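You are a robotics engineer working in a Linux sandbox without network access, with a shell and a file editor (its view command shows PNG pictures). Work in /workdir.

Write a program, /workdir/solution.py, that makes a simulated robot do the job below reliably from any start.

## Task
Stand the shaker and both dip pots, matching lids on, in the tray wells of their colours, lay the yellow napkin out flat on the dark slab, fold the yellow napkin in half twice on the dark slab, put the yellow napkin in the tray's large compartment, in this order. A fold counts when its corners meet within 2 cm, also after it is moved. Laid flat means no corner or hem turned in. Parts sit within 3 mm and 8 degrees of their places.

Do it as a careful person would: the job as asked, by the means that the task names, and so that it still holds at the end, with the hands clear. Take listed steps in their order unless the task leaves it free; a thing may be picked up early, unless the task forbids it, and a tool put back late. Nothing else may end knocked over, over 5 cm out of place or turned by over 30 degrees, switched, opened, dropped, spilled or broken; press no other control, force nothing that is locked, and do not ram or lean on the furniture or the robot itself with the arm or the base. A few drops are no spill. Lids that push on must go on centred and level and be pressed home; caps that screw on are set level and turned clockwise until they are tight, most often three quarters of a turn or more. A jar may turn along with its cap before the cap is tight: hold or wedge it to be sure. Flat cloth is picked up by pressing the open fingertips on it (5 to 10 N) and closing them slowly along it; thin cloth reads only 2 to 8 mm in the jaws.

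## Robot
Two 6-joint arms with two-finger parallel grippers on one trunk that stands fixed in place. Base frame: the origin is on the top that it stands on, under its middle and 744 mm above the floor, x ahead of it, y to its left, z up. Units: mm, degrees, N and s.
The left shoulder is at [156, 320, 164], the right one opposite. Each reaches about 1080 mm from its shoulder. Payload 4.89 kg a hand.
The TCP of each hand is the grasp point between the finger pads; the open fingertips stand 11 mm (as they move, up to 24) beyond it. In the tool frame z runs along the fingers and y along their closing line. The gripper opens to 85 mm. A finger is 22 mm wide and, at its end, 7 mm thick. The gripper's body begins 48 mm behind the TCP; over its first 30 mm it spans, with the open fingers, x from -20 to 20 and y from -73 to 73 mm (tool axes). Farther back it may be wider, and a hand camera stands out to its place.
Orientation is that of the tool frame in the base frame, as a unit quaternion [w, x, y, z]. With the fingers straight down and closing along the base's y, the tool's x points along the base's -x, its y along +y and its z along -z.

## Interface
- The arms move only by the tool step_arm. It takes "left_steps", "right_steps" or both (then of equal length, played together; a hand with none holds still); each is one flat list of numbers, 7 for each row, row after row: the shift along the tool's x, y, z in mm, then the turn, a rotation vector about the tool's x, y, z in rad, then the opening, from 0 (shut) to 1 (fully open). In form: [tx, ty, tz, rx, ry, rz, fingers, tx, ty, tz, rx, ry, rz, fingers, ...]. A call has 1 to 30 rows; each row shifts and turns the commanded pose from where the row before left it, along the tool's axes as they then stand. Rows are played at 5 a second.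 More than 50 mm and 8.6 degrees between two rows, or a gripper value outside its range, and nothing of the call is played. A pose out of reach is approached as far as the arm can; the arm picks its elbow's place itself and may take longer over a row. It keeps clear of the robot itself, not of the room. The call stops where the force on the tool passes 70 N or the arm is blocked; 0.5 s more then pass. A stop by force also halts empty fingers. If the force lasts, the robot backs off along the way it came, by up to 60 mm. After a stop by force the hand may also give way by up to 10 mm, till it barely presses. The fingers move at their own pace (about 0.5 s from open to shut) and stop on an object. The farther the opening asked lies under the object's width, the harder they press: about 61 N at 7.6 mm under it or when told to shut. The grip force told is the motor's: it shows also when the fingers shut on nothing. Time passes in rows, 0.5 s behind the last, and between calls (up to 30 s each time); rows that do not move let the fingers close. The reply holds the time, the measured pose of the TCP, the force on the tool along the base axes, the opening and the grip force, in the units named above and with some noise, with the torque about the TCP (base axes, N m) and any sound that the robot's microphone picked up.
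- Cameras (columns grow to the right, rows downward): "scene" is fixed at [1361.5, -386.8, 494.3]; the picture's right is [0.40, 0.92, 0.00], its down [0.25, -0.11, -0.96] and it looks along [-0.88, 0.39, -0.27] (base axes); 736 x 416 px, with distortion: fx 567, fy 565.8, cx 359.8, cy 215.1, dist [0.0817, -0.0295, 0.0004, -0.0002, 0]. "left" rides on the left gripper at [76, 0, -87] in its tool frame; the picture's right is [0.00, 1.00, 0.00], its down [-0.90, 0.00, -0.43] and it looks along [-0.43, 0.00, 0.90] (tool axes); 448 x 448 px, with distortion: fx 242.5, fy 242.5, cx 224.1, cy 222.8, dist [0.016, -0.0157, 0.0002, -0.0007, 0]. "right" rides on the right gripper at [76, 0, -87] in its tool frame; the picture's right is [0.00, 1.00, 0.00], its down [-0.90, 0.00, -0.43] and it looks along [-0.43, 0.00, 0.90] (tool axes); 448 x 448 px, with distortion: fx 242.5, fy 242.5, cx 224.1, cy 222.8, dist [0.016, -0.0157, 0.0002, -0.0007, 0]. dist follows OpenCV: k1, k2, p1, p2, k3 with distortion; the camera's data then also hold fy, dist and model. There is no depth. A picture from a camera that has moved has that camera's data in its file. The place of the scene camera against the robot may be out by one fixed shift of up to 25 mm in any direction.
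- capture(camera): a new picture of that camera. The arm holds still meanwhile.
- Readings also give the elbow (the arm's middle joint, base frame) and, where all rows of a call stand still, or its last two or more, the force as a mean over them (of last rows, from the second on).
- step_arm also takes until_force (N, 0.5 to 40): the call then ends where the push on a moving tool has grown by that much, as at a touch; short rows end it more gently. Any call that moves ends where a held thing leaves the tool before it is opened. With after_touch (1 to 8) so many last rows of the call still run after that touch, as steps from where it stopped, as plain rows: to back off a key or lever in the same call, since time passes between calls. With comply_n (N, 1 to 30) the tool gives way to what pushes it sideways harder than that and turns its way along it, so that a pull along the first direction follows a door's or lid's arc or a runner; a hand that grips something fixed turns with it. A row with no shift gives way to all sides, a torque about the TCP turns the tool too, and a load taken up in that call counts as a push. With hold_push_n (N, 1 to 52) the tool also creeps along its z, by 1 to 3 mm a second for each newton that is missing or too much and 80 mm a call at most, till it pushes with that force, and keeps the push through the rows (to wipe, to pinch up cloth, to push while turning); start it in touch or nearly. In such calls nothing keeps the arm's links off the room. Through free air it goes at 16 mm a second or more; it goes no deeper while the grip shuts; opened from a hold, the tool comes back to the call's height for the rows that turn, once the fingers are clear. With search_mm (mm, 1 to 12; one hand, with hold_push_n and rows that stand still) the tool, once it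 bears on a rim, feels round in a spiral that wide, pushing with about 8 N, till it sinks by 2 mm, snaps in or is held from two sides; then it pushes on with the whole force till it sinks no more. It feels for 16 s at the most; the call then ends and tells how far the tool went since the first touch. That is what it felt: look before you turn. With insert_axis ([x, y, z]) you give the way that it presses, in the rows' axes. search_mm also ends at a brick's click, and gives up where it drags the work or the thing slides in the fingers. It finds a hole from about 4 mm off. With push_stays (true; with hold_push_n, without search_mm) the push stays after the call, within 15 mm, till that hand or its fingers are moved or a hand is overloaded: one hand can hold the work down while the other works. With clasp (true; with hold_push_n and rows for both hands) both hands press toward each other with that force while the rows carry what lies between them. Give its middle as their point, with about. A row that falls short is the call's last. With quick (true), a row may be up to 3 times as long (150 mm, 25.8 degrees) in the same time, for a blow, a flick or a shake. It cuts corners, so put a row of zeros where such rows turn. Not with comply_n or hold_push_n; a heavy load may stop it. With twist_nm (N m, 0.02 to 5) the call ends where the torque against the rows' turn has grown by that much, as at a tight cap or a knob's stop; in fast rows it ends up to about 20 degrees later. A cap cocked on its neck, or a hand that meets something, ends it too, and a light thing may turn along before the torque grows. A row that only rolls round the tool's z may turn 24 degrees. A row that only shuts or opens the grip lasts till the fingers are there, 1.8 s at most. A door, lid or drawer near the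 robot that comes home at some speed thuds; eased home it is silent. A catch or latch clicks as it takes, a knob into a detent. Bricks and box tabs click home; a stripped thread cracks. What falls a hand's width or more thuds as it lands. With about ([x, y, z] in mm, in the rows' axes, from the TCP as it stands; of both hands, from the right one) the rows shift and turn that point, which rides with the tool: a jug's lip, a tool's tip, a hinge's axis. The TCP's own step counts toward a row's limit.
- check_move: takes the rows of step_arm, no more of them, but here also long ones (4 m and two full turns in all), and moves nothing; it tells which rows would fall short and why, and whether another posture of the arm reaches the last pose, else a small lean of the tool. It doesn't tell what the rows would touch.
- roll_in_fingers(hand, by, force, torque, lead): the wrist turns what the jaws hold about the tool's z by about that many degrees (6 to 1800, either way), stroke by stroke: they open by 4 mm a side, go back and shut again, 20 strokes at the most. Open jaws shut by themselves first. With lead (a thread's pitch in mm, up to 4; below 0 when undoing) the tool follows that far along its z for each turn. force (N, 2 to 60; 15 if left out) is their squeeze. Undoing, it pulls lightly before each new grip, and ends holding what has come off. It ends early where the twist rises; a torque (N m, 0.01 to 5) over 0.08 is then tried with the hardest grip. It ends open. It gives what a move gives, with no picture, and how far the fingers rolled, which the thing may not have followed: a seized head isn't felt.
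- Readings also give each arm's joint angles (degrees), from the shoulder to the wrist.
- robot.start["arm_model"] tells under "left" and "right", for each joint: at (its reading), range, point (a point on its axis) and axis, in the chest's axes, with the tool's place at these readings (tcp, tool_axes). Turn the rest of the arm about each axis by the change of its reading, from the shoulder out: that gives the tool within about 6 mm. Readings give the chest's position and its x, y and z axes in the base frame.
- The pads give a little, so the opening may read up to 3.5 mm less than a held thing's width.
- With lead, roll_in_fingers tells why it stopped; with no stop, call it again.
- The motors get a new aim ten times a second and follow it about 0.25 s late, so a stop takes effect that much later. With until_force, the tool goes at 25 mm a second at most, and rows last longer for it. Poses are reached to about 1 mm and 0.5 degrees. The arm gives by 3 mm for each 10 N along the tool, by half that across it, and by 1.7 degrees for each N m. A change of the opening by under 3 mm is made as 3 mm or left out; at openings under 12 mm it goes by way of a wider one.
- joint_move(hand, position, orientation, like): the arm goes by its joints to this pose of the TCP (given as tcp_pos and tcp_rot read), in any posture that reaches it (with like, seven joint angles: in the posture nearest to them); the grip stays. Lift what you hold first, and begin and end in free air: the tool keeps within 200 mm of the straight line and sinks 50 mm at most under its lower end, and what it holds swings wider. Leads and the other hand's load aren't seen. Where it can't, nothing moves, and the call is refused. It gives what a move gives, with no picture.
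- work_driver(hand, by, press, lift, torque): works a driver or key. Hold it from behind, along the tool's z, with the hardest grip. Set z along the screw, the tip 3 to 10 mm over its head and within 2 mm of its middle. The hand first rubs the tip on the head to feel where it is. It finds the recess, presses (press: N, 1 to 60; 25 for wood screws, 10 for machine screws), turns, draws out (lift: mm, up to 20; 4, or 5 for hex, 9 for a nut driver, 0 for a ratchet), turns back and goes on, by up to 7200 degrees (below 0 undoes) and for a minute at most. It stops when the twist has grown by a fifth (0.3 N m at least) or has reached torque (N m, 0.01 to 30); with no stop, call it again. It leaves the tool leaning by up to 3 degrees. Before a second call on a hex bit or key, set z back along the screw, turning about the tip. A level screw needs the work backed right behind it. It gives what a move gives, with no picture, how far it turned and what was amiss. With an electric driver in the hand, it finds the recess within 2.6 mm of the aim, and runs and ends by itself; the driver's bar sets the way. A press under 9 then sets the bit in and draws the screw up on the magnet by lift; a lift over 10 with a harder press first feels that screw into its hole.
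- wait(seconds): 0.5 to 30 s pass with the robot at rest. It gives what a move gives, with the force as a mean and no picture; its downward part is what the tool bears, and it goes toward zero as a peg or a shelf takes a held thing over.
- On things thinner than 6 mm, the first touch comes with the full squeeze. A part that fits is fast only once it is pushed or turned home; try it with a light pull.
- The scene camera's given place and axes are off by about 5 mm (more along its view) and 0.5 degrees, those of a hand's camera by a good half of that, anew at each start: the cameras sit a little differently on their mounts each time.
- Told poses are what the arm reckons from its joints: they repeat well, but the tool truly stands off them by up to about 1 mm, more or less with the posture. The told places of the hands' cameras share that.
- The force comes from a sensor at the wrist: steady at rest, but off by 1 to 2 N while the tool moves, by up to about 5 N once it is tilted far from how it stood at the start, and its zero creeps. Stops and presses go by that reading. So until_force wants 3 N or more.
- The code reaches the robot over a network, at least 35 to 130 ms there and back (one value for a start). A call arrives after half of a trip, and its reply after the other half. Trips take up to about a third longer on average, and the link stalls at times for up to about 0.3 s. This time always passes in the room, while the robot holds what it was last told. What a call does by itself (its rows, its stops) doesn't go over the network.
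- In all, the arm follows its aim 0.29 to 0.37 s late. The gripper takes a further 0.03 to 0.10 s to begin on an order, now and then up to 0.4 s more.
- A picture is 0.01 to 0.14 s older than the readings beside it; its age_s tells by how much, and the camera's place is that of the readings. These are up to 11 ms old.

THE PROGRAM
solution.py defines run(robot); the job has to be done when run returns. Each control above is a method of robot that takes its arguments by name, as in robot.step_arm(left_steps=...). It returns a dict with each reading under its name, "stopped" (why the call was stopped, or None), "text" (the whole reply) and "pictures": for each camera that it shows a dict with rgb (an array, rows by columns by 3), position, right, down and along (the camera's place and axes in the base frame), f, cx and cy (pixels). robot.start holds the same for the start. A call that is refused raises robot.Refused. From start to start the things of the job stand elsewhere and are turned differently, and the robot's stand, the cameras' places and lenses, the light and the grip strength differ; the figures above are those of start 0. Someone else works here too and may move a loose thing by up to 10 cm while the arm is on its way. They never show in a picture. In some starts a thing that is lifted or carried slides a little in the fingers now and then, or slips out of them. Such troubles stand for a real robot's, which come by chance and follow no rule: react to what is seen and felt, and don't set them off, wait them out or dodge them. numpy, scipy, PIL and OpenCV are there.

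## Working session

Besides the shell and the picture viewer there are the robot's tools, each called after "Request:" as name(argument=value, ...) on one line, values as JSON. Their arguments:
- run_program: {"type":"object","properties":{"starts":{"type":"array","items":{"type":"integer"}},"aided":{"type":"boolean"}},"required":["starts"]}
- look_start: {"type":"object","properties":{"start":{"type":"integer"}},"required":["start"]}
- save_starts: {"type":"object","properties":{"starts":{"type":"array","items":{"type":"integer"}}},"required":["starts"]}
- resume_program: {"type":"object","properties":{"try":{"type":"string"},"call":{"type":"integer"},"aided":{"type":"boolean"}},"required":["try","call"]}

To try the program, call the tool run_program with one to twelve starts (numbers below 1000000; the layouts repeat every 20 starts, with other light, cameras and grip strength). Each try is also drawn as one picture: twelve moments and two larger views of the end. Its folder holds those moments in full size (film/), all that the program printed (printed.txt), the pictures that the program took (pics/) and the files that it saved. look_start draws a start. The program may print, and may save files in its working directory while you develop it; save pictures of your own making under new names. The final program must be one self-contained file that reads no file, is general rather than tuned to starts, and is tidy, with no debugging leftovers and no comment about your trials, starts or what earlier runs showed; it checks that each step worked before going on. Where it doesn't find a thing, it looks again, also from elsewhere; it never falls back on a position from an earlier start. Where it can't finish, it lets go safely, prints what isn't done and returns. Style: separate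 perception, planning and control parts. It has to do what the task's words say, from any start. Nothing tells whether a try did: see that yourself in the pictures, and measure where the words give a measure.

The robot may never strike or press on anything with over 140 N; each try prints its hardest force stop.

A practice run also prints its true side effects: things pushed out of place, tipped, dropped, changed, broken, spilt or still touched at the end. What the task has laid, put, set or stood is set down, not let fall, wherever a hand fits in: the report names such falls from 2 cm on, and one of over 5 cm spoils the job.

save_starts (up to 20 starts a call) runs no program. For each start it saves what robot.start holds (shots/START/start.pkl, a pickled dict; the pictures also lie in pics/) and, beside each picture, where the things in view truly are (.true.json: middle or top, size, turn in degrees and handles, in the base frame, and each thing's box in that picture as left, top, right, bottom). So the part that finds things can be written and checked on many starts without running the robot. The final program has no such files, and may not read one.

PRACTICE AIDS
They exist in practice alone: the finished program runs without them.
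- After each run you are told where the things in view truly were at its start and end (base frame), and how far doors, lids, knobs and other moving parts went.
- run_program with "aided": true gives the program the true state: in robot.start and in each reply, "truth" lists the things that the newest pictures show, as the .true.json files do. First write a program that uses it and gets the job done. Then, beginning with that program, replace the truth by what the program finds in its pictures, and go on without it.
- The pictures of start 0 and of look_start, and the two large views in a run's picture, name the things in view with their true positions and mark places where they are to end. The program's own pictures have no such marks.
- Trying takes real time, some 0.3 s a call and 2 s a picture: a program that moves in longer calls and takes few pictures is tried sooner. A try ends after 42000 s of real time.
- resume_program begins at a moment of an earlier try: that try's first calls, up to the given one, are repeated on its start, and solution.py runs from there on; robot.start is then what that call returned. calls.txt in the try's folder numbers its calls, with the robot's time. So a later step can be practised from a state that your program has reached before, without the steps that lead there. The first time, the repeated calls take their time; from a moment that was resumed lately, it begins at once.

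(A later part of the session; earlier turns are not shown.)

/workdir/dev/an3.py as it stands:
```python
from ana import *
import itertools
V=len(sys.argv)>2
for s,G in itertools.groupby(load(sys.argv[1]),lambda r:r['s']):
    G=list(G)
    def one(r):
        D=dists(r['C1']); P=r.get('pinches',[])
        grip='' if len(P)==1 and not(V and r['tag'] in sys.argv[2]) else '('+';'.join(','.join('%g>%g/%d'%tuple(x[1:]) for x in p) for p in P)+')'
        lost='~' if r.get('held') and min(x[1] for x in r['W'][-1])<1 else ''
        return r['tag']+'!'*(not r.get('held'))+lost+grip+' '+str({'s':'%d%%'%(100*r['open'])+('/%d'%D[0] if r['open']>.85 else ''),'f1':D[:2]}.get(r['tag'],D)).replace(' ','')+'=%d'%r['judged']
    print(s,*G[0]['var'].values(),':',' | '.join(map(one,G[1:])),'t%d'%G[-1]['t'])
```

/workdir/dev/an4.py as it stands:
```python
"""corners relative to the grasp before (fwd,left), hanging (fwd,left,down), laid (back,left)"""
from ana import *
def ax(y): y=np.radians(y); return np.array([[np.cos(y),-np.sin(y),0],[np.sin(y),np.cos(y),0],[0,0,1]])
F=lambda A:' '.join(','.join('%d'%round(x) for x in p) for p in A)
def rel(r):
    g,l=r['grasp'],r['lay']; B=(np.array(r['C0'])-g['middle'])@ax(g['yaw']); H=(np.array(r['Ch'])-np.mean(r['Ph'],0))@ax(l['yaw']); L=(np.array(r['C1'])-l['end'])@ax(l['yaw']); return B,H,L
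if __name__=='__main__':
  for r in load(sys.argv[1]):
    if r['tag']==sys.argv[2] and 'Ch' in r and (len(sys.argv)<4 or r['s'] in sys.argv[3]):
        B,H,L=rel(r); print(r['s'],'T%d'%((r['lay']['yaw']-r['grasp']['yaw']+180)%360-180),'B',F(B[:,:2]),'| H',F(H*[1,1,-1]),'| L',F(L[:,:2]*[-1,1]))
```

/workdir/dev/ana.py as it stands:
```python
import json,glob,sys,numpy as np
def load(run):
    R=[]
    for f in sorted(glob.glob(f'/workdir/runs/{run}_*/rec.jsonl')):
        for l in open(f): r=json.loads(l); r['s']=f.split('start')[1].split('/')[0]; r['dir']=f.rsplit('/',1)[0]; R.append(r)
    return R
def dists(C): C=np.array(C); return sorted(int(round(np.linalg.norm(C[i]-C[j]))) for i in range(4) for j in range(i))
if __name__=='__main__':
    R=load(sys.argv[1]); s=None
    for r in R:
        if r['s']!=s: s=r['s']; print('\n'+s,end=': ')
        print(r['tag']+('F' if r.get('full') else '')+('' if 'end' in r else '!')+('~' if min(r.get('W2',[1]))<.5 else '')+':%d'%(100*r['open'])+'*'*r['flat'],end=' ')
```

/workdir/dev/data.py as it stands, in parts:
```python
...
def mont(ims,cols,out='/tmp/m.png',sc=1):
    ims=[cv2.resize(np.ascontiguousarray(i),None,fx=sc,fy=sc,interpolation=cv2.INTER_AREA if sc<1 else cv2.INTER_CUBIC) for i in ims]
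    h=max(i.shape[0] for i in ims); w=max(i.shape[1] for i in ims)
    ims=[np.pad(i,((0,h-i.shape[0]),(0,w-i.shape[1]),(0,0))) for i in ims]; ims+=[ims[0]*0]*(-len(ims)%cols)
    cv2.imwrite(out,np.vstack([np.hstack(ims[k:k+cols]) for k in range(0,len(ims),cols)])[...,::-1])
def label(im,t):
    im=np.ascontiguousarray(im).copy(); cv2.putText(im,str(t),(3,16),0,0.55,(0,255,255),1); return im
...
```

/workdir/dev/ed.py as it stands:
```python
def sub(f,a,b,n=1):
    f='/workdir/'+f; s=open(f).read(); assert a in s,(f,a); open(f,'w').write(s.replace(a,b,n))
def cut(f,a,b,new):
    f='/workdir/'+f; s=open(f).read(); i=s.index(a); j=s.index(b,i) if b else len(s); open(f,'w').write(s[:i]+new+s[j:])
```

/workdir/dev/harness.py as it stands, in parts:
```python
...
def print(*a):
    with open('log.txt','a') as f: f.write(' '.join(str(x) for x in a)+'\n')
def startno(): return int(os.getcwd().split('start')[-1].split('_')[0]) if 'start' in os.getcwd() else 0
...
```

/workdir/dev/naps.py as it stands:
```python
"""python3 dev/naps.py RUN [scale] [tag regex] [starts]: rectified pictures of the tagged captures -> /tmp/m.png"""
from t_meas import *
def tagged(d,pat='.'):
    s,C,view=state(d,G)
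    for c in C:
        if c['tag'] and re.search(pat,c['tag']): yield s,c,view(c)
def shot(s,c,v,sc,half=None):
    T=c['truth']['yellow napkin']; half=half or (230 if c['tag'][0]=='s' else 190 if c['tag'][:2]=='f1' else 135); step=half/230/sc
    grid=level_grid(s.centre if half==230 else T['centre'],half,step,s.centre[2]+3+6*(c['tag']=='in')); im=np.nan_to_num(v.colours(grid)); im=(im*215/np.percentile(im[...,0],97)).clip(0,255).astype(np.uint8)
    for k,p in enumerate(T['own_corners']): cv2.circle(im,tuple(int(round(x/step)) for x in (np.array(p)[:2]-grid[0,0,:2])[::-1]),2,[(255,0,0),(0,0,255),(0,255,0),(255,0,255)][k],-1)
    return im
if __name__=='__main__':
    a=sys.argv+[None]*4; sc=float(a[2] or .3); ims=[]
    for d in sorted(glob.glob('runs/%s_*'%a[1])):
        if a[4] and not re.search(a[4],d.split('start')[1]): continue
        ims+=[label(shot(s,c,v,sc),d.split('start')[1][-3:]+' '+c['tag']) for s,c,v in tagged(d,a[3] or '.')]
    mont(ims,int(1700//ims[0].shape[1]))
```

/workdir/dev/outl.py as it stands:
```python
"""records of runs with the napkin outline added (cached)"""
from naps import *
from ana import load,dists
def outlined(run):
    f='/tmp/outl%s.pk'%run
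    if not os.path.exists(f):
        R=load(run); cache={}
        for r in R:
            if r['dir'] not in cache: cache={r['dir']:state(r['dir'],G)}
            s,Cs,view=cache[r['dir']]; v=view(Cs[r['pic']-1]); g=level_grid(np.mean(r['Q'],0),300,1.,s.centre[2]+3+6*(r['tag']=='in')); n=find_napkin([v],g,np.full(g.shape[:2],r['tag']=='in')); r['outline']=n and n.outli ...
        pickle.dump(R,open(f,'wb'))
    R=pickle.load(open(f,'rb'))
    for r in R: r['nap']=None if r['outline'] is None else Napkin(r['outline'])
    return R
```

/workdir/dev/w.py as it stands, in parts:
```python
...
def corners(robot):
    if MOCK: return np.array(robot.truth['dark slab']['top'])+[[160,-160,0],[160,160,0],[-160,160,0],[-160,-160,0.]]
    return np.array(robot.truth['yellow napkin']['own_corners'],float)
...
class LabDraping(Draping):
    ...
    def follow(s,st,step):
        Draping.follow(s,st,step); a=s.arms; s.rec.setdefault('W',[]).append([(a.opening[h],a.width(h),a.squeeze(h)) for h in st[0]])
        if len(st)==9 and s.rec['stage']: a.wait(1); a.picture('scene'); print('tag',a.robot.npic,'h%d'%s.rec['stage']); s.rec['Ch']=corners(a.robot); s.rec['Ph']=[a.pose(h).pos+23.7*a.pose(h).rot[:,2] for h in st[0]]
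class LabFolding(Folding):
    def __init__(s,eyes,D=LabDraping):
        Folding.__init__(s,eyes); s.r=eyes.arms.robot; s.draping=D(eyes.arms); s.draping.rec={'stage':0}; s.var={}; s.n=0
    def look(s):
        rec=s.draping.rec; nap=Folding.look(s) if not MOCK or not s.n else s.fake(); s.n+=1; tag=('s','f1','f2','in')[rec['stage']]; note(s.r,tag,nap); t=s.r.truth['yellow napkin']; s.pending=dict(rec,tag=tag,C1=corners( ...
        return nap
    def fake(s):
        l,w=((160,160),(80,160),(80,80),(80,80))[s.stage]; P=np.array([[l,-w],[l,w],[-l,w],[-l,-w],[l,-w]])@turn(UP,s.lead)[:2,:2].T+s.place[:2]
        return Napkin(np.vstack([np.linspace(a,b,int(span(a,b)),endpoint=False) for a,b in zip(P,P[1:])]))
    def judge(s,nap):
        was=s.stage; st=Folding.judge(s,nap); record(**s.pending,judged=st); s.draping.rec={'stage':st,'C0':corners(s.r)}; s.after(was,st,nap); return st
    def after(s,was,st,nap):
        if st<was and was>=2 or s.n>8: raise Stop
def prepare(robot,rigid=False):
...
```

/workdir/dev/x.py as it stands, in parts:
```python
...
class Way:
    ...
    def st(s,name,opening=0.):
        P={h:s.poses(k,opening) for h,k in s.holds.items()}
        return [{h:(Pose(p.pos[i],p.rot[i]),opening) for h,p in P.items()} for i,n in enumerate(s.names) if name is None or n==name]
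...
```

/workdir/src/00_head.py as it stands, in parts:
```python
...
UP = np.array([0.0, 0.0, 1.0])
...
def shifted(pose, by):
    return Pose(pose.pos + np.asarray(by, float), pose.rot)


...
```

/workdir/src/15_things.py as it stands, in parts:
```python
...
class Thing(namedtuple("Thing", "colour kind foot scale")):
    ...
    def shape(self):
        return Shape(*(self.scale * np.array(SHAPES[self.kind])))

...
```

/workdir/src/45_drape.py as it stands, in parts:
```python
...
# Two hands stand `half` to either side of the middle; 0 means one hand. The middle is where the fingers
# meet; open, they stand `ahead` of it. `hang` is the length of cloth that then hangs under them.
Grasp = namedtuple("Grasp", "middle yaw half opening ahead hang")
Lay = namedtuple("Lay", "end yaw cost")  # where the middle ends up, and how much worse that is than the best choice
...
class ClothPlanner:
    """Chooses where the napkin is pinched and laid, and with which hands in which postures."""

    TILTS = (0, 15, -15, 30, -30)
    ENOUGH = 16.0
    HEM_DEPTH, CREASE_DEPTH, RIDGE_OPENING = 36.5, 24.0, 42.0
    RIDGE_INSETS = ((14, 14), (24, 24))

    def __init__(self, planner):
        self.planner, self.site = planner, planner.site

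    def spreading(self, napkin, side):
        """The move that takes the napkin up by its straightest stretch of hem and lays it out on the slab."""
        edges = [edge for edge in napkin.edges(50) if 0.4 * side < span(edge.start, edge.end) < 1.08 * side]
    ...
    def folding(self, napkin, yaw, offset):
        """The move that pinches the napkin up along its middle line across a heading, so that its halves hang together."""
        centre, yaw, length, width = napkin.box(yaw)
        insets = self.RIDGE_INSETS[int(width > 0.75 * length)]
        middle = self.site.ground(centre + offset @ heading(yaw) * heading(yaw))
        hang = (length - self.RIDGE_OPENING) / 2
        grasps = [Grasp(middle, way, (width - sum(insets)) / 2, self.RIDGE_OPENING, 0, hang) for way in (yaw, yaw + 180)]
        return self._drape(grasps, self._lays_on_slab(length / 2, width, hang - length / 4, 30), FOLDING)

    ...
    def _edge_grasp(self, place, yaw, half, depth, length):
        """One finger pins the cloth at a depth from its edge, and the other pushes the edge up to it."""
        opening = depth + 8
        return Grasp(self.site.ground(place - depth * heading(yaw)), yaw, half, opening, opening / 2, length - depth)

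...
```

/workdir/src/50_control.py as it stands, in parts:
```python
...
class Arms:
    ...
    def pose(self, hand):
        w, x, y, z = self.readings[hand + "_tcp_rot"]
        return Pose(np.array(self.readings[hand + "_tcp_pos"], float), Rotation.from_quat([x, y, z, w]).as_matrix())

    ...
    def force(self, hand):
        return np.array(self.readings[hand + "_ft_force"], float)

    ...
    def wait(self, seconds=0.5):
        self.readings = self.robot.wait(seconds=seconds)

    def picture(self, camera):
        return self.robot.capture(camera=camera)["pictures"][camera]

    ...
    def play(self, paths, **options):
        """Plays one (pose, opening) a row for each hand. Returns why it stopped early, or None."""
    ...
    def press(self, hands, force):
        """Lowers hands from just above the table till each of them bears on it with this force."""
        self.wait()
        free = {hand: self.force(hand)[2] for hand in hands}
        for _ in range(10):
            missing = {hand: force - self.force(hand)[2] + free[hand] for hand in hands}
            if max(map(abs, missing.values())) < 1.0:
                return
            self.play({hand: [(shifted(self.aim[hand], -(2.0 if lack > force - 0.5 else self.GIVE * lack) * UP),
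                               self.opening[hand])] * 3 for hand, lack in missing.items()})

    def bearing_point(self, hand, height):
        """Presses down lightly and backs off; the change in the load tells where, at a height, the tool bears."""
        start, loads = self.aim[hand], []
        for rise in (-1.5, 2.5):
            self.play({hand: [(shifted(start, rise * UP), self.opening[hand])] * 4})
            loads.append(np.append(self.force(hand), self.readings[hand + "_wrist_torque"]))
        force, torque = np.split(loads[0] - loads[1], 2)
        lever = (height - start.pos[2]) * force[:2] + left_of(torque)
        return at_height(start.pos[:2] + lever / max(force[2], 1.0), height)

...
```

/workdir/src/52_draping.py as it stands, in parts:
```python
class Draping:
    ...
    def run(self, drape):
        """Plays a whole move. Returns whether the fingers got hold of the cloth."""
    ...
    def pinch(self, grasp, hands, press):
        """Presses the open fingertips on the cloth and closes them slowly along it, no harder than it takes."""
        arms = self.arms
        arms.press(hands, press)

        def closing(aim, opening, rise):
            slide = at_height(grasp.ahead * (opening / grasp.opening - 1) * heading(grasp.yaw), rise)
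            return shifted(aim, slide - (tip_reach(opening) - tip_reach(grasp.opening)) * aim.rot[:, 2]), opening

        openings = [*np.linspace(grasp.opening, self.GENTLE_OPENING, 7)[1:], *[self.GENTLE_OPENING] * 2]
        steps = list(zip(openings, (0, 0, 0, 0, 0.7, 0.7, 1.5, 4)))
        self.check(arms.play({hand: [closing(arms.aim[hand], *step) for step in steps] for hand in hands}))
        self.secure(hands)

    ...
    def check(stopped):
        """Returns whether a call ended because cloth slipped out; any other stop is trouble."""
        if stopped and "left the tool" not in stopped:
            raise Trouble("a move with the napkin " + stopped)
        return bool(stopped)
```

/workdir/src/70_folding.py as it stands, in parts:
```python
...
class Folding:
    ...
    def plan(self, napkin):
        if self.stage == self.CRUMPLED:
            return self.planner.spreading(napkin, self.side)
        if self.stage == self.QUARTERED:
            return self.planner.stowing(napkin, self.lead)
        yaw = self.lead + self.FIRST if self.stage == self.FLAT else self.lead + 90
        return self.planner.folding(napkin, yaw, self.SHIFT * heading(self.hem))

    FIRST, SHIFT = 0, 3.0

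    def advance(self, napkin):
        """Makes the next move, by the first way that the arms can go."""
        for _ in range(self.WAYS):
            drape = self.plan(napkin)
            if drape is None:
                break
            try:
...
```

```bash
cd /workdir && python3 - <<'E'
import sys; sys.path.insert(0,'dev')
from ed import *
sub('src/45_drape.py','''# meet; open, they stand `ahead` of it. `hang` is the length of cloth that then hangs under them.
Grasp = namedtuple("Grasp", "middle yaw half opening ahead hang")''','''# meet; open, they stand `ahead` of it. They bear on the table from the `opening` down to the width `gathered`.
# `hang` is the length of cloth that then hangs under them.
Grasp = namedtuple("Grasp", "middle yaw half opening gathered ahead hang")''')
sub('src/45_drape.py','self.RIDGE_OPENING, 0, hang)','self.RIDGE_OPENING, self.RIDGE_OPENING - self.RIDGE_TRAVEL, 0, hang)')
sub('src/45_drape.py','hang = (length - self.RIDGE_OPENING) / 2','hang = length / 2 - 21')
sub('src/45_drape.py','opening, opening / 2, length - depth)','opening, 9, opening / 2, length - depth)')
sub('src/45_drape.py','RIDGE_OPENING = 36.5, 24.0, 42.0','RIDGE_OPENING, RIDGE_TRAVEL = 36.5, 24.0, 44.0, 27.0')
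cut('src/52_draping.py','        openings = [*np','        self.check(arms.play','''        unloaded = arms.GIVE * (press - 1)
        steps = [*((opening, 0) for opening in np.linspace(grasp.opening, grasp.gathered, 6)[1:]),
                 *[(grasp.gathered, unloaded)] * 3, *[(self.GENTLE_OPENING, unloaded)] * 2, (self.GENTLE_OPENING, unloaded + 2)]
''')
cut('src/50_control.py','        for _ in range(10):','    def bearing_point','''        for _ in range(10):
            missing = {hand: force - self.force(hand)[2] + free[hand] for hand in hands}
            sinks = {hand: 2.5 if lack > force - 0.5 else self.GIVE * lack for hand, lack in missing.items() if abs(lack) > 1.6}
            if not sinks:
                return
            self.play({hand: [(shifted(self.aim[hand], -sink * UP), self.opening[hand])] * 3 for hand, sink in sinks.items()})

''')
sub('src/70_folding.py','FIRST, SHIFT = 0, 3.0','FIRST, SHIFT = 0, 3.5')
cut('dev/w.py',"        if len(st)==9 and","class LabFolding",'''        stage=s.rec['stage']; name={1:'r',9:'h',10:'d'}.get(len(st))
        if stage and name:
            if name=='h': a.wait(1)
            for c in ['scene']*(name=='h') or st[0]: a.picture(c); print('tag',a.robot.npic,'w%s%d'%(name,stage))
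            s.rec['C'+name]=corners(a.robot); s.rec['P'+name]=[a.pose(h).pos+23.7*a.pose(h).rot[:,2] for h in st[0]]
''')
E
cat > dev/e36.py <<'E'
def main(robot):
    k=startno()//20%12; F=LabFolding(prepare(robot)); v=F.var=dict(first=(0,90)[k%2],press=(12,18)[k//2%2],op=((40,27),(46,27),(44,22))[k//4],ins=(12,20)[(k+k//2+k//4)%2],pin=((20,6),(24,6),(22,12))[k%3])
    F.FIRST=v['first']; P=F.planner; P.RIDGE_INSETS=((v['ins'],)*2,(24,24)); P.CREASE_DEPTH=v['pin'][0]; P.RIDGE_OPENING,P.RIDGE_TRAVEL=v['op']; plan=F.plan
    def p(nap): F.draping.PRESSES=np.array([0,2,4])+(6,6,v['press'],v['pin'][1])[F.stage]; return plan(nap)
    F.plan=p
    try: print('left',F.run())
    except Stop: pass
E
dev/mt.sh dev/w.py dev/e36.py
```

```text
mock done 3 188
5 /tmp/mock/000_start3/rec.jsonl
```

Request:
run_program(starts=[252,273,294,315,336,357,378,399,401,423,445,467], aided=true)

```text
start 252: the program ran to its end; ended at 553 s after 296 calls; force stops 0; side effects: none; picture: runs/028_start252/film.png
truly, at the start (base frame, mm): bamboo tasting tray middle [336.0, 546.0, 2.0], turned -148.0 degrees; salsa pot middle [465.0, -173.0, 13.0], turned 68.0 degrees; salsa pot lid middle [124.0, -119.0, 6.0], turned 42.0 degrees; guacamole pot middle [268.0, -163.0, 13.0], turned -88.0 degrees; guacamole pot lid middle [370.0, -119.0, 6.0], turned 81.0 degrees; pepper shaker middle [114.0, -239.0, 22.0], turned 132.0 degrees; yellow napkin middle [297.0, 162.0, -2.0], its own corners [[301.0, 264.0, -6.0], [434.0, 312.0, -7.0], [365.0, 216.0, -5.0], [252.0, -12.0, -6.0]], 44% lying open; dark slab top [312.0, 144.0, -8.0], turned -92.0 degrees; tray's large compartment top [312.0, 583.0, -2.0], turned -148.0 degrees
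truly, at the end (base frame, mm): bamboo tasting tray middle [336.0, 546.0, 2.0], turned -148.0 degrees; salsa pot middle [465.0, -173.0, 13.0], turned 68.0 degrees; salsa pot lid middle [124.0, -119.0, 6.0], turned 42.0 degrees; guacamole pot middle [268.0, -163.0, 13.0], turned -88.0 degrees; guacamole pot lid middle [370.0, -119.0, 6.0], turned 81.0 degrees; pepper shaker middle [114.0, -239.0, 22.0], turned 132.0 degrees; yellow napkin middle [355.0, 158.0, -1.0], its own corners [[349.0, 265.0, -7.0], [358.0, 265.0, 6.0], [332.0, 264.0, -2.0], [381.0, 174.0, -6.0]], 26% lying open; dark slab top [312.0, 144.0, -8.0], turned -92.0 degrees; tray's large compartment top [312.0, 583.0, -2.0], turned -148.0 degrees

start 273: the program ran to its end; ended at 316 s after 156 calls; force stops 0; side effects: none; picture: runs/028_start273/film.png
truly, at the start (base frame, mm): bamboo tasting tray middle [364.0, 396.0, 8.0], turned -101.0 degrees; salsa pot middle [449.0, -210.0, 19.0], turned -144.0 degrees; salsa pot lid middle [438.0, -312.0, 12.0], turned 104.0 degrees; guacamole pot middle [206.0, -325.0, 19.0], turned 92.0 degrees; guacamole pot lid middle [337.0, -356.0, 12.0], turned 180.0 degrees; pepper shaker middle [298.0, -212.0, 28.0], turned -28.0 degrees; yellow napkin middle [279.0, 48.0, 4.0], its own corners [[284.0, 149.0, 0.0], [417.0, 197.0, -1.0], [347.0, 100.0, 1.0], [229.0, -126.0, 0.0]], 43% lying open; dark slab top [303.0, 20.0, -1.0], turned -93.0 degrees; tray's large compartment top [321.0, 404.0, 4.0], turned -101.0 degrees
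truly, at the end (base frame, mm): bamboo tasting tray middle [364.0, 396.0, 8.0], turned -101.0 degrees; salsa pot middle [449.0, -210.0, 19.0], turned -144.0 degrees; salsa pot lid middle [438.0, -312.0, 12.0], turned 104.0 degrees; guacamole pot middle [206.0, -325.0, 19.0], turned 92.0 degrees; guacamole pot lid middle [337.0, -356.0, 12.0], turned 180.0 degrees; pepper shaker middle [298.0, -212.0, 28.0], turned -28.0 degrees; yellow napkin middle [343.0, 437.0, 14.0], its own corners [[247.0, 488.0, 5.0], [421.0, 528.0, 1.0], [380.0, 576.0, -1.0], [268.0, 487.0, 8.0]], 34% lying open; dark slab top [303.0, 20.0, -1.0], turned -93.0 degrees; tray's large compartment top [321.0, 404.0, 4.0], turned -101.0 degrees

start 294: the program ran to its end; ended at 477 s after 219 calls; force stops 0; side effects: none; picture: runs/028_start294/film.png
truly, at the start (base frame, mm): bamboo tasting tray middle [341.0, 461.0, 9.0], turned -35.0 degrees; salsa pot middle [297.0, -421.0, 19.0], turned -149.0 degrees; salsa pot lid middle [479.0, -225.0, 12.0], turned 147.0 degrees; guacamole pot middle [411.0, -441.0, 19.0], turned 160.0 degrees; guacamole pot lid middle [418.0, -335.0, 12.0], turned -110.0 degrees; pepper shaker middle [95.0, -279.0, 27.0], turned -41.0 degrees; yellow napkin middle [295.0, 32.0, 5.0], its own corners [[286.0, 133.0, 1.0], [412.0, 199.0, 0.0], [356.0, 94.0, 2.0], [270.0, -146.0, 1.0]], 44% lying open; dark slab top [331.0, 31.0, -1.0], turned -96.0 degrees; tray's large compartment top [316.0, 428.0, 5.0], turned -35.0 degrees
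truly, at the end (base frame, mm): bamboo tasting tray middle [341.0, 461.0, 9.0], turned -35.0 degrees; salsa pot middle [297.0, -421.0, 19.0], turned -149.0 degrees; salsa pot lid middle [479.0, -225.0, 12.0], turned 147.0 degrees; guacamole pot middle [411.0, -441.0, 19.0], turned 160.0 degrees; guacamole pot lid middle [418.0, -335.0, 12.0], turned -110.0 degrees; pepper shaker middle [95.0, -279.0, 27.0], turned -41.0 degrees; yellow napkin middle [334.0, -42.0, 3.0], its own corners [[490.0, -139.0, 3.0], [184.0, -105.0, 15.0], [158.0, -89.0, 7.0], [466.0, -129.0, 19.0]], 49% lying open; dark slab top [331.0, 31.0, -1.0], turned -96.0 degrees; tray's large compartment top [316.0, 428.0, 5.0], turned -35.0 degrees

start 315: the program ran to its end; ended at 463 s after 213 calls; force stops 0; side effects: none; picture: runs/028_start315/film.png
truly, at the start (base frame, mm): bamboo tasting tray middle [295.0, 412.0, 1.0], turned -156.0 degrees; salsa pot middle [394.0, -447.0, 12.0], turned 70.0 degrees; salsa pot lid middle [495.0, -461.0, 4.0], turned 96.0 degrees; guacamole pot middle [476.0, -316.0, 12.0], turned -3.0 degrees; guacamole pot lid middle [375.0, -297.0, 4.0], turned 92.0 degrees; pepper shaker middle [245.0, -348.0, 21.0], turned 85.0 degrees; yellow napkin middle [327.0, -14.0, -4.0], its own corners [[315.0, 87.0, -9.0], [439.0, 156.0, -9.0], [386.0, 49.0, -7.0], [308.0, -193.0, -8.0]], 44% lying open; dark slab top [302.0, -7.0, -10.0], turned -84.0 degrees; tray's large compartment top [277.0, 454.0, -4.0], turned -156.0 degrees; wooden rolling pin middle [134.0, -870.0, 169.0], turned -76.0 degrees
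truly, at the end (base frame, mm): bamboo tasting tray middle [295.0, 412.0, 1.0], turned -156.0 degrees; salsa pot middle [394.0, -447.0, 12.0], turned 70.0 degrees; salsa pot lid middle [495.0, -461.0, 4.0], turned 96.0 degrees; guacamole pot middle [476.0, -316.0, 12.0], turned -3.0 degrees; guacamole pot lid middle [375.0, -297.0, 4.0], turned 92.0 degrees; pepper shaker middle [245.0, -348.0, 21.0], turned 85.0 degrees; yellow napkin middle [383.0, -7.0, -7.0], its own corners [[410.0, -146.0, -1.0], [332.0, -180.0, -2.0], [211.0, 113.0, -9.0], [397.0, 131.0, -6.0]], 66% lying open; dark slab top [302.0, -7.0, -10.0], turned -84.0 degrees; tray's large compartment top [277.0, 454.0, -4.0], turned -156.0 degrees

start 336: the program ran to its end; ended at 350 s after 171 calls; force stops 0; side effects: none; picture: runs/028_start336/film.png
truly, at the start (base frame, mm): bamboo tasting tray middle [216.0, 193.0, 7.0], turned -89.0 degrees; salsa pot middle [224.0, -494.0, 19.0], turned 10.0 degrees; salsa pot lid middle [-4.0, -259.0, 11.0], turned 55.0 degrees; guacamole pot middle [274.0, -637.0, 19.0], turned -171.0 degrees; guacamole pot lid middle [379.0, -445.0, 11.0], turned -37.0 degrees; pepper shaker middle [208.0, -389.0, 28.0], turned -48.0 degrees; yellow napkin middle [255.0, -134.0, 2.0], its own corners [[266.0, -33.0, -2.0], [401.0, 8.0, -3.0], [326.0, -85.0, -1.0], [198.0, -305.0, -2.0]], 43% lying open; dark slab top [261.0, -138.0, -3.0], turned -93.0 degrees; tray's large compartment top [169.0, 193.0, 3.0], turned -89.0 degrees; wooden rolling pin middle [-54.0, -961.0, 177.0], turned -85.0 degrees
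truly, at the end (base frame, mm): bamboo tasting tray middle [216.0, 193.0, 7.0], turned -89.0 degrees; salsa pot middle [224.0, -494.0, 19.0], turned 10.0 degrees; salsa pot lid middle [-4.0, -259.0, 11.0], turned 55.0 degrees; guacamole pot middle [274.0, -637.0, 19.0], turned -171.0 degrees; guacamole pot lid middle [379.0, -445.0, 11.0], turned -37.0 degrees; pepper shaker middle [208.0, -389.0, 28.0], turned -48.0 degrees; yellow napkin middle [184.0, 238.0, 15.0], its own corners [[294.0, 229.0, 22.0], [267.0, 245.0, 8.0], [222.0, 274.0, 3.0], [137.0, 208.0, 3.0]], 28% lying open; dark slab top [261.0, -138.0, -3.0], turned -93.0 degrees; tray's large compartment top [169.0, 193.0, 3.0], turned -89.0 degrees

start 357: the program ran to its end; ended at 323 s after 156 calls; force stops 0; side effects: none; picture: runs/028_start357/film.png
truly, at the start (base frame, mm): bamboo tasting tray middle [309.0, 522.0, 10.0], turned -163.0 degrees; salsa pot middle [453.0, -132.0, 22.0], turned 13.0 degrees; salsa pot lid middle [322.0, -253.0, 14.0], turned -34.0 degrees; guacamole pot middle [422.0, -266.0, 22.0], turned 103.0 degrees; guacamole pot lid middle [316.0, -126.0, 14.0], turned -119.0 degrees; pepper shaker middle [215.0, -125.0, 32.0], turned 0.0 degrees; yellow napkin middle [300.0, 144.0, 5.0], its own corners [[304.0, 246.0, 1.0], [436.0, 295.0, 0.0], [368.0, 197.0, 2.0], [252.0, -30.0, 1.0]], 43% lying open; dark slab top [324.0, 117.0, 0.0], turned -93.0 degrees; tray's large compartment top [295.0, 567.0, 6.0], turned -163.0 degrees
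truly, at the end (base frame, mm): bamboo tasting tray middle [309.0, 522.0, 10.0], turned -163.0 degrees; salsa pot middle [453.0, -132.0, 22.0], turned 13.0 degrees; salsa pot lid middle [322.0, -253.0, 14.0], turned -34.0 degrees; guacamole pot middle [422.0, -266.0, 22.0], turned 103.0 degrees; guacamole pot lid middle [316.0, -126.0, 14.0], turned -119.0 degrees; pepper shaker middle [215.0, -125.0, 32.0], turned 0.0 degrees; yellow napkin middle [302.0, 563.0, 11.0], its own corners [[279.0, 456.0, 7.0], [258.0, 468.0, 13.0], [220.0, 483.0, 8.0], [277.0, 458.0, 10.0]], 29% lying open; dark slab top [324.0, 117.0, 0.0], turned -93.0 degrees; tray's large compartment top [295.0, 567.0, 6.0], turned -163.0 degrees

start 378: the program ran to its end; ended at 325 s after 162 calls; force stops 0; side effects: none; picture: runs/028_start378/film.png
truly, at the start (base frame, mm): bamboo tasting tray middle [356.0, 391.0, 1.0], turned 94.0 degrees; salsa pot middle [229.0, -448.0, 11.0], turned 121.0 degrees; salsa pot lid middle [183.0, -323.0, 4.0], turned 97.0 degrees; guacamole pot middle [460.0, -287.0, 11.0], turned 51.0 degrees; guacamole pot lid middle [235.0, -241.0, 4.0], turned 2.0 degrees; pepper shaker middle [342.0, -363.0, 20.0], turned -177.0 degrees; yellow napkin middle [294.0, 39.0, -4.0], its own corners [[299.0, 141.0, -8.0], [431.0, 189.0, -9.0], [362.0, 92.0, -7.0], [245.0, -135.0, -8.0]], 43% lying open; dark slab top [318.0, 12.0, -9.0], turned -93.0 degrees; tray's large compartment top [400.0, 395.0, -3.0], turned 94.0 degrees
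truly, at the end (base frame, mm): bamboo tasting tray middle [356.0, 391.0, 1.0], turned 94.0 degrees; salsa pot middle [229.0, -448.0, 11.0], turned 121.0 degrees; salsa pot lid middle [183.0, -323.0, 4.0], turned 97.0 degrees; guacamole pot middle [460.0, -287.0, 11.0], turned 51.0 degrees; guacamole pot lid middle [235.0, -241.0, 4.0], turned 2.0 degrees; pepper shaker middle [342.0, -363.0, 20.0], turned -177.0 degrees; yellow napkin middle [363.0, 385.0, 9.0], its own corners [[220.0, 478.0, -3.0], [271.0, 303.0, 13.0], [324.0, 467.0, -3.0], [326.0, 479.0, -1.0]], 43% lying open; dark slab top [318.0, 12.0, -9.0], turned -93.0 degrees; tray's large compartment top [400.0, 395.0, -3.0], turned 94.0 degrees

start 399: the program ran to its end; ended at 522 s after 293 calls; force stops 0; side effects: none; picture: runs/028_start399/film.png
truly, at the start (base frame, mm): bamboo tasting tray middle [315.0, 385.0, 0.0], turned 7.0 degrees; salsa pot middle [20.0, -229.0, 10.0], turned -87.0 degrees; salsa pot lid middle [188.0, -298.0, 3.0], turned -177.0 degrees; guacamole pot middle [429.0, -447.0, 10.0], turned -31.0 degrees; guacamole pot lid middle [265.0, -375.0, 3.0], turned 15.0 degrees; pepper shaker middle [335.0, -255.0, 19.0], turned 108.0 degrees; yellow napkin middle [292.0, 9.0, -4.0], its own corners [[291.0, 112.0, -8.0], [421.0, 166.0, -9.0], [357.0, 67.0, -7.0], [250.0, -173.0, -8.0]], 43% lying open; dark slab top [306.0, -3.0, -10.0], turned -96.0 degrees; tray's large compartment top [321.0, 343.0, -4.0], turned 7.0 degrees
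truly, at the end (base frame, mm): bamboo tasting tray middle [315.0, 385.0, 0.0], turned 7.0 degrees; salsa pot middle [20.0, -229.0, 10.0], turned -87.0 degrees; salsa pot lid middle [188.0, -298.0, 3.0], turned -177.0 degrees; guacamole pot middle [429.0, -447.0, 10.0], turned -31.0 degrees; guacamole pot lid middle [265.0, -375.0, 3.0], turned 15.0 degrees; pepper shaker middle [335.0, -255.0, 19.0], turned 108.0 degrees; yellow napkin middle [325.0, -18.0, -6.0], its own corners [[232.0, 28.0, -9.0], [265.0, 80.0, -3.0], [259.0, 78.0, -3.0], [237.0, 37.0, -7.0]], 30% lying open; dark slab top [306.0, -3.0, -10.0], turned -96.0 degrees; tray's large compartment top [321.0, 343.0, -4.0], turned 7.0 degrees

start 401: the program ran to its end; ended at 469 s after 237 calls; force stops 1, the hardest at 70 N; side effects: none; picture: runs/028_start401/film.png
truly, at the start (base frame, mm): bamboo tasting tray middle [312.0, 471.0, 7.0], turned -170.0 degrees; salsa pot middle [359.0, -258.0, 18.0], turned -30.0 degrees; salsa pot lid middle [431.0, -149.0, 10.0], turned -138.0 degrees; guacamole pot middle [449.0, -337.0, 18.0], turned 132.0 degrees; guacamole pot lid middle [229.0, -128.0, 10.0], turned 9.0 degrees; pepper shaker middle [187.0, -247.0, 27.0], turned 53.0 degrees; yellow napkin middle [213.0, 129.0, 2.0], its own corners [[220.0, 231.0, -2.0], [353.0, 276.0, -3.0], [281.0, 181.0, 0.0], [160.0, -44.0, -3.0]], 43% lying open; dark slab top [284.0, 98.0, -3.0], turned -92.0 degrees; tray's large compartment top [304.0, 514.0, 3.0], turned -170.0 degrees
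truly, at the end (base frame, mm): bamboo tasting tray middle [312.0, 471.0, 7.0], turned -170.0 degrees; salsa pot middle [359.0, -258.0, 18.0], turned -30.0 degrees; salsa pot lid middle [431.0, -149.0, 10.0], turned -138.0 degrees; guacamole pot middle [449.0, -337.0, 18.0], turned 132.0 degrees; guacamole pot lid middle [229.0, -128.0, 10.0], turned 9.0 degrees; pepper shaker middle [187.0, -247.0, 27.0], turned 53.0 degrees; yellow napkin middle [310.0, 560.0, 13.0], its own corners [[312.0, 699.0, -3.0], [323.0, 685.0, 22.0], [237.0, 593.0, 6.0], [268.0, 620.0, 3.0]], 29% lying open; dark slab top [284.0, 98.0, -3.0], turned -92.0 degrees; tray's large compartment top [304.0, 514.0, 3.0], turned -170.0 degrees

start 423: the program ran to its end; ended at 269 s after 138 calls; force stops 0; side effects: none; picture: runs/028_start423/film.png
truly, at the start (base frame, mm): bamboo tasting tray middle [333.0, 426.0, 7.0], turned 80.0 degrees; salsa pot middle [157.0, -191.0, 18.0], turned -175.0 degrees; salsa pot lid middle [303.0, -176.0, 10.0], turned 78.0 degrees; guacamole pot middle [440.0, -232.0, 18.0], turned -1.0 degrees; guacamole pot lid middle [411.0, -432.0, 10.0], turned 34.0 degrees; pepper shaker middle [313.0, -323.0, 28.0], turned 124.0 degrees; yellow napkin middle [249.0, 75.0, 1.0], its own corners [[246.0, 177.0, -3.0], [375.0, 234.0, -4.0], [313.0, 133.0, -1.0], [217.0, -102.0, -3.0]], 44% lying open; dark slab top [300.0, 54.0, -4.0], turned -93.0 degrees; tray's large compartment top [380.0, 419.0, 2.0], turned 80.0 degrees
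truly, at the end (base frame, mm): bamboo tasting tray middle [333.0, 426.0, 7.0], turned 80.0 degrees; salsa pot middle [157.0, -191.0, 18.0], turned -175.0 degrees; salsa pot lid middle [303.0, -176.0, 10.0], turned 78.0 degrees; guacamole pot middle [440.0, -232.0, 18.0], turned -1.0 degrees; guacamole pot lid middle [411.0, -432.0, 10.0], turned 34.0 degrees; pepper shaker middle [313.0, -323.0, 28.0], turned 124.0 degrees; yellow napkin middle [292.0, 23.0, 6.0], its own corners [[272.0, 51.0, -4.0], [235.0, 123.0, -4.0], [229.0, 130.0, -3.0], [174.0, -5.0, 2.0]], 32% lying open; dark slab top [300.0, 54.0, -4.0], turned -93.0 degrees; tray's large compartment top [380.0, 419.0, 2.0], turned 80.0 degrees

start 445: the program ran to its end; ended at 322 s after 169 calls; force stops 0; side effects: none; picture: runs/028_start445/film.png
truly, at the start (base frame, mm): bamboo tasting tray middle [463.0, 421.0, 4.0], turned 165.0 degrees; salsa pot middle [7.0, -131.0, 16.0], turned -96.0 degrees; salsa pot lid middle [220.0, -428.0, 8.0], turned 159.0 degrees; guacamole pot middle [333.0, -334.0, 16.0], turned -44.0 degrees; guacamole pot lid middle [149.0, -209.0, 8.0], turned 102.0 degrees; pepper shaker middle [407.0, -251.0, 25.0], turned 47.0 degrees; yellow napkin middle [297.0, 37.0, -1.0], its own corners [[315.0, 137.0, -5.0], [452.0, 169.0, -6.0], [372.0, 81.0, -4.0], [227.0, -129.0, -5.0]], 43% lying open; dark slab top [318.0, 7.0, -6.0], turned -100.0 degrees; tray's large compartment top [475.0, 466.0, 0.0], turned 165.0 degrees
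truly, at the end (base frame, mm): bamboo tasting tray middle [463.0, 421.0, 4.0], turned 165.0 degrees; salsa pot middle [7.0, -131.0, 16.0], turned -96.0 degrees; salsa pot lid middle [220.0, -428.0, 8.0], turned 159.0 degrees; guacamole pot middle [333.0, -334.0, 16.0], turned -44.0 degrees; guacamole pot lid middle [149.0, -209.0, 8.0], turned 102.0 degrees; pepper shaker middle [407.0, -251.0, 25.0], turned 47.0 degrees; yellow napkin middle [441.0, 470.0, 18.0], its own corners [[297.0, 410.0, 20.0], [433.0, 438.0, 0.0], [395.0, 574.0, 4.0], [371.0, 470.0, 33.0]], 36% lying open; dark slab top [318.0, 7.0, -6.0], turned -100.0 degrees; tray's large compartment top [475.0, 466.0, 0.0], turned 165.0 degrees

start 467: the program ran to its end; ended at 286 s after 137 calls; force stops 0; side effects: none; picture: runs/028_start467/film.png
truly, at the start (base frame, mm): bamboo tasting tray middle [310.0, 315.0, 2.0], turned 177.0 degrees; salsa pot middle [309.0, -326.0, 13.0], turned 110.0 degrees; salsa pot lid middle [560.0, -298.0, 5.0], turned -119.0 degrees; guacamole pot middle [473.0, -299.0, 13.0], turned 88.0 degrees; guacamole pot lid middle [182.0, -310.0, 5.0], turned -81.0 degrees; pepper shaker middle [450.0, -438.0, 21.0], turned -66.0 degrees; yellow napkin middle [313.0, -40.0, -2.0], its own corners [[306.0, 61.0, -7.0], [433.0, 124.0, -7.0], [375.0, 20.0, -5.0], [283.0, -219.0, -6.0]], 44% lying open; dark slab top [324.0, -70.0, -8.0], turned -88.0 degrees; tray's large compartment top [313.0, 358.0, -2.0], turned 177.0 degrees; wooden rolling pin middle [91.0, -920.0, 171.0], turned -80.0 degrees
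truly, at the end (base frame, mm): bamboo tasting tray middle [310.0, 315.0, 2.0], turned 177.0 degrees; salsa pot middle [309.0, -326.0, 13.0], turned 110.0 degrees; salsa pot lid middle [560.0, -298.0, 5.0], turned -119.0 degrees; guacamole pot middle [473.0, -299.0, 13.0], turned 88.0 degrees; guacamole pot lid middle [182.0, -310.0, 5.0], turned -81.0 degrees; pepper shaker middle [450.0, -438.0, 21.0], turned -66.0 degrees; yellow napkin middle [363.0, -27.0, -1.0], its own corners [[421.0, -153.0, -7.0], [457.0, 78.0, -7.0], [410.0, -14.0, -7.0], [417.0, -139.0, -7.0]], 34% lying open; dark slab top [324.0, -70.0, -8.0], turned -88.0 degrees; tray's large compartment top [313.0, 358.0, -2.0], turned 177.0 degrees
```

```bash
cd /workdir/dev && python3 an3.py 028 f1f2in; grep -h -B2 -A2 limit ../runs/028_start401/log.txt | cut -c1-230;  grep -h "^napkin" ../runs/028_*/log.txt | sort | uniq -c | cut -c1-200
```

```text
252 0 12 [40, 27] 12 [20, 6] : s 66%=0 | s 93%/307=1 | f1(0>1.7/77,2>2.1/41) [9,13]=2 | f2~(2>2.1/72,2>2.1/5) [17,19,31,93,93,104]=3 | in!(0>0/61;0>0/61;0>0/0) [16,19,30,95,96,104]=3 | in!(0>0.8/0;0>0/61;0>0/0) [16,19,29,94,96,103]=3 | in!(0>0/61;0>2.1/0;0>2.1/0) [15,19,28,94,96,103]=3 | in!(0>0/61;0>1.3/0;0>0/0) [16,18,27,95,96,103]=3 t552
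273 90 12 [40, 27] 20 [24, 6] : s 66%=0 | s 99%/318=1 | f1(2>2.5/5,2>2.1/4) [2,4]=2 | f2(2>2.1/67,2>2.1/10) [18,20,89,104,107,122]=3 | in(2>1.5/40) [21,63,143,159,160,179]=0 t315
294 0 18 [40, 27] 20 [22, 12] : s 69%=0 | s 97%/315=1 | f1~(2>4.4/1,0>1.5/82) [12,159]=0 | s 36%=0 | s 48%=0 | s 48%=0 | s 49%=0 | s 49%=0 t477
315 90 18 [40, 27] 12 [20, 6] : s 68%=0 | s 96%/315=1 | f1~(2>4/0,0>2/39) [18,159]=0 | s 49%=0 | s 52%=0 | s 67%=0 | s 66%=0 | s 66%=0 t462
336 0 12 [46, 27] 20 [24, 6] : s 64%=0 | s 96%/309=1 | f1(2>1.9/10,2>1.9/19) [5,9]=2 | f2(2>2.3/20,2>3/9) [5,6,12,31,36,42]=3 | in(2>1.5/14) [34,54,87,108,135,160]=0 t350
357 90 12 [46, 27] 12 [22, 12] : s 65%=0 | s 96%/312=1 | f1(2>2.1/15,0>1.5/81) [5,8]=2 | f2(2>3.2/27,2>2.1/62) [1,4,5,13,15,15]=3 | in(2>2.9/11) [4,22,25,41,62,65]=4 t323
378 0 18 [46, 27] 12 [20, 6] : s 68%=0 | s 94%/305=1 | f1(2>2.5/5,2>2.5/6) [7,9]=2 | f2(0>1.5/72,2>2.5/33) [17,19,20,34,37,51]=3 | in(2>1.5/44) [12,105,106,173,183,185]=0 t324
399 90 18 [46, 27] 20 [24, 6] : s 68%=0 | s 96%/314=1 | f1(0>1.7/49,2>2.1/13) [15,36]=2 | f2(2>2.3/7,2>2.3/49) [10,14,45,56,56,66]=3 | in!(0>0/39;0>2.1/0;0>0/40) [9,10,46,54,55,63]=3 | in!(0>0/39;0>1.3/0;0>0/0) [8,10,47,53,56,62]=3 | in!(0>0/40;0>0/40;0>0/40) [7,10,47,52,56,62]=3 | in!(0>2.1/0;0>0.8/0;0>0.4/0) [6,10,47,51,57,62]=3 t522
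401 0 12 [44, 22] 12 [22, 12] : s 62%=0 | s 90%/231=0 | s!() 89%/229=0 | s 95%/305=0 | s 96%/313=1 | f1(0>1.5/54,2>1.9/14) [2,17]=2 | f2(2>2.3/54,2>4.2/17) [2,6,6,10,12,12]=3 | in(0>1.5/0;2>1.5/20) [31,41,87,91,127,130]=0 t468
423 90 12 [44, 22] 20 [20, 6] : s 66%=0 | s 97%/314=1 | f1(2>2/22,0>2/24) [8,9]=2 | f2(0>2.4/3,2>2.4/20) [9,81,90,113,142,146]=0 t269
445 0 18 [44, 22] 20 [24, 6] : s 68%=0 | s 94%/311=1 | f1(2>2/8,2>2/10) [8,8]=2 | f2(0>2/73,2>2.3/54) [5,24,35,35,56,56]=3 | in(0>0/0;2>1.6/17) [77,96,111,140,141,192]=0 t322
467 90 18 [44, 22] 12 [22, 12] : s 65%=0 | s 96%/306=1 | f1(2>2.9/16,2>2/17) [9,21]=2 | f2(2>2/14,0>1.5/87) [15,103,125,139,221,234]=0 t286
  #88 t175.8 step L [176.9, 211.4, 20.7] F[-1.8, 1.5, 2.9] w44.8 g0  
  #89 t177.1 step L [177.0, 211.4, 20.7] F[-2.0, 2.2, 6.6] w45.2 g1  
  #90 t179.0 step L [193.2, 209.1, 23.4] F[-0.6, 0.3, 2.1] w8.0 g0 R [183.5, -12.3, 22.5] F[-0.1, -0.2, 0.4] w7.2 g1 stopped in row 7 (left hand): the force on the tool passed its limit at 70 N (the readings are from after the  
napkin: a move with the napkin stopped in row 7 (left hand): the force on the tool passed its limit at 70 N (the readings are from after the stop); the commanded pose is now the measured one
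  #91 t180.2 step L [193.1, 209.1, 23.5] F[-0.3, 0.5, -0.7] w28.1 g0 R [183.4, -12.3, 22.5] F[0.0, -0.1, -0.2] w27.4 g0  
  #92 t181.5 step L [192.1, 209.8, 151.1] F[-0.6, 0.6, -1.0] w28.1 g0 R [183.1, -12.4, 152.0] F[-0.1, 0.0, -0.1] w27.4 g0  
      1 napkin: a move with the napkin stopped in row 7 (left hand): the force on the tool passed its limit at 70 N (the readings are from after the stop); the commanded pose is now the measured one
```

```bash
cd /workdir && cat > dev/wr.py <<'E'
"""python3 dev/wr.py RUN tagre [startre] [zoom]: crops round the fingertips"""
from naps import *
a=sys.argv+[None]*2; ims=[]; z=float(a[4] or 1.4)
for d in sorted(glob.glob('runs/%s_*'%a[1])):
    if a[3] and not re.search(a[3],d.split('start')[1]): continue
    for s,c,v in tagged(d,a[2]):
        im=np.asarray(c['pic']['rgb'])[195:335,149:299]; ims.append(label(cv2.resize(im,None,fx=z,fy=z,interpolation=cv2.INTER_CUBIC),d.split('start')[1][-3:]+' '+c['tag']+' '+c['cam'][0]))
mont(ims,int(1700//ims[0].shape[1]))
E
python3 dev/wr.py 028 wr2; cd dev; python3 an4.py 028 f2; python3 - <<'E'
from ana import *
for r in load('028'):
    if r['tag']=='f1' and r['s'] in('294','315'): print(r['W'])
E
grep -v cap ../runs/028_start294/log.txt | awk '/^> s open 0.97/{f=1} f' | sed -n 8,17p | cut -c1-250
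```

```text
252 T-30 B 155,-75 -158,-69 -157,-78 167,-72 | H -10,-21,179 -44,-22,167 -29,-43,167 17,-10,175 | L 170,-36 177,-28 164,-53 111,36
273 T0 B 160,-79 162,-79 -160,-83 -163,-81 | H 13,-78,148 33,-19,185 19,-1,185 -25,-69,148 | L 138,-91 186,4 181,23 147,-75
336 T-89 B 165,72 -160,78 -164,77 160,65 | H 27,79,141 -12,77,137 1,70,154 2,75,150 | L 115,101 140,81 151,79 145,80
357 T0 B 154,75 162,74 -161,81 -159,77 | H -5,77,146 -5,76,141 -26,79,141 -17,75,143 | L 144,76 134,84 145,79 145,76
378 T0 B -157,75 154,74 159,79 -165,74 | H -17,43,167 24,35,167 28,67,146 -36,65,143 | L 159,67 163,50 129,88 145,77
399 T-1 B 165,46 152,80 -166,77 -152,73 | H 4,25,169 5,72,142 -26,71,148 -20,32,163 | L 169,25 135,82 148,77 167,36
401 T89 B 166,-74 -153,-57 -156,-73 167,-75 | H 8,-80,151 -11,-71,145 -10,-78,145 8,-82,143 | L 143,-83 140,-81 139,-83 131,-87
423 T0 B 154,72 157,79 -166,77 -161,69 | H 43,-32,184 9,56,150 -20,56,149 -14,-75,184 | L 100,-4 141,66 147,73 195,-65
445 T0 B -157,73 159,73 159,81 -165,71 | H -9,29,145 24,64,145 32,83,136 -29,32,135 | L 140,51 132,84 116,101 137,50
467 T-1 B -161,79 -152,77 173,63 160,80 | H -3,73,150 -3,-80,187 60,-75,188 21,60,148 | L 142,88 188,-141 137,-51 139,74
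[[[2.0, 1.5, 65.2], [0, 1.5, 82.5]], [[0, 0.0, 66.3], [0, 1.5, 82.9]], [[0, 0.0, 66.3], [0, 1.5, 82.7]]]
[[[2.0, 2.0, 30.6], [0, 2.0, 39.9]], [[0, 0.0, 32.7], [0, 2.0, 39.8]], [[0, 0.0, 32.8], [0, 2.0, 40.1]]]
  #84 t167.0 step L [351.5, 168.6, 22.6] F[-1.1, 0.4, 8.7] w40.0 g2 R [333.3, -106.0, 23.1] F[0.5, 0.3, 6.0] w40.0 g1  
  #85 t168.4 step L [351.3, 168.6, 22.8] F[-0.4, 0.1, 2.1] w40.0 g0  
  #86 t169.8 step L [351.4, 168.6, 22.6] F[-2.3, 1.6, 11.2] w40.0 g1 R [333.9, -105.6, 22.9] F[-1.9, -1.5, 17.7] w40.5 g3  
  #87 t171.3 step L [351.5, 168.6, 22.8] F[-0.5, 0.5, 1.5] w40.0 g0 R [333.2, -106.3, 24.5] F[0.5, 0.8, 0.2] w40.0 g0  
  #88 t172.7 step L [351.6, 168.6, 22.6] F[-0.7, 0.2, 5.6] w40.0 g2 R [333.5, -105.7, 22.8] F[0.0, -0.1, 5.0] w40.0 g1  
  #89 t174.1 step R [333.7, -105.6, 22.7] F[-0.8, -0.6, 9.5] w40.5 g2  
  #90 t175.5 step L [352.0, 168.4, 22.5] F[-2.2, 1.7, 16.1] w40.5 g3 R [333.6, -105.7, 23.0] F[0.2, -0.6, 1.1] w40.0 g0  
  #91 t176.9 step L [351.7, 169.0, 23.7] F[-0.3, 0.5, -0.6] w40.0 g0 R [333.8, -105.6, 22.8] F[-1.2, -1.6, 8.7] w40.0 g1  
  #92 t178.3 step L [351.7, 168.9, 22.9] F[0.1, 0.8, 1.0] w40.0 g0 R [334.0, -105.5, 22.9] F[0.7, -0.5, 3.4] w40.0 g0  
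  #93 t193.9 step L [351.1, 168.6, 26.3] F[0.3, 0.1, -0.2] w2.0 g16 R [333.2, -105.7, 26.5] F[0.5, 0.1, 0.3] w2.4 g4  
```

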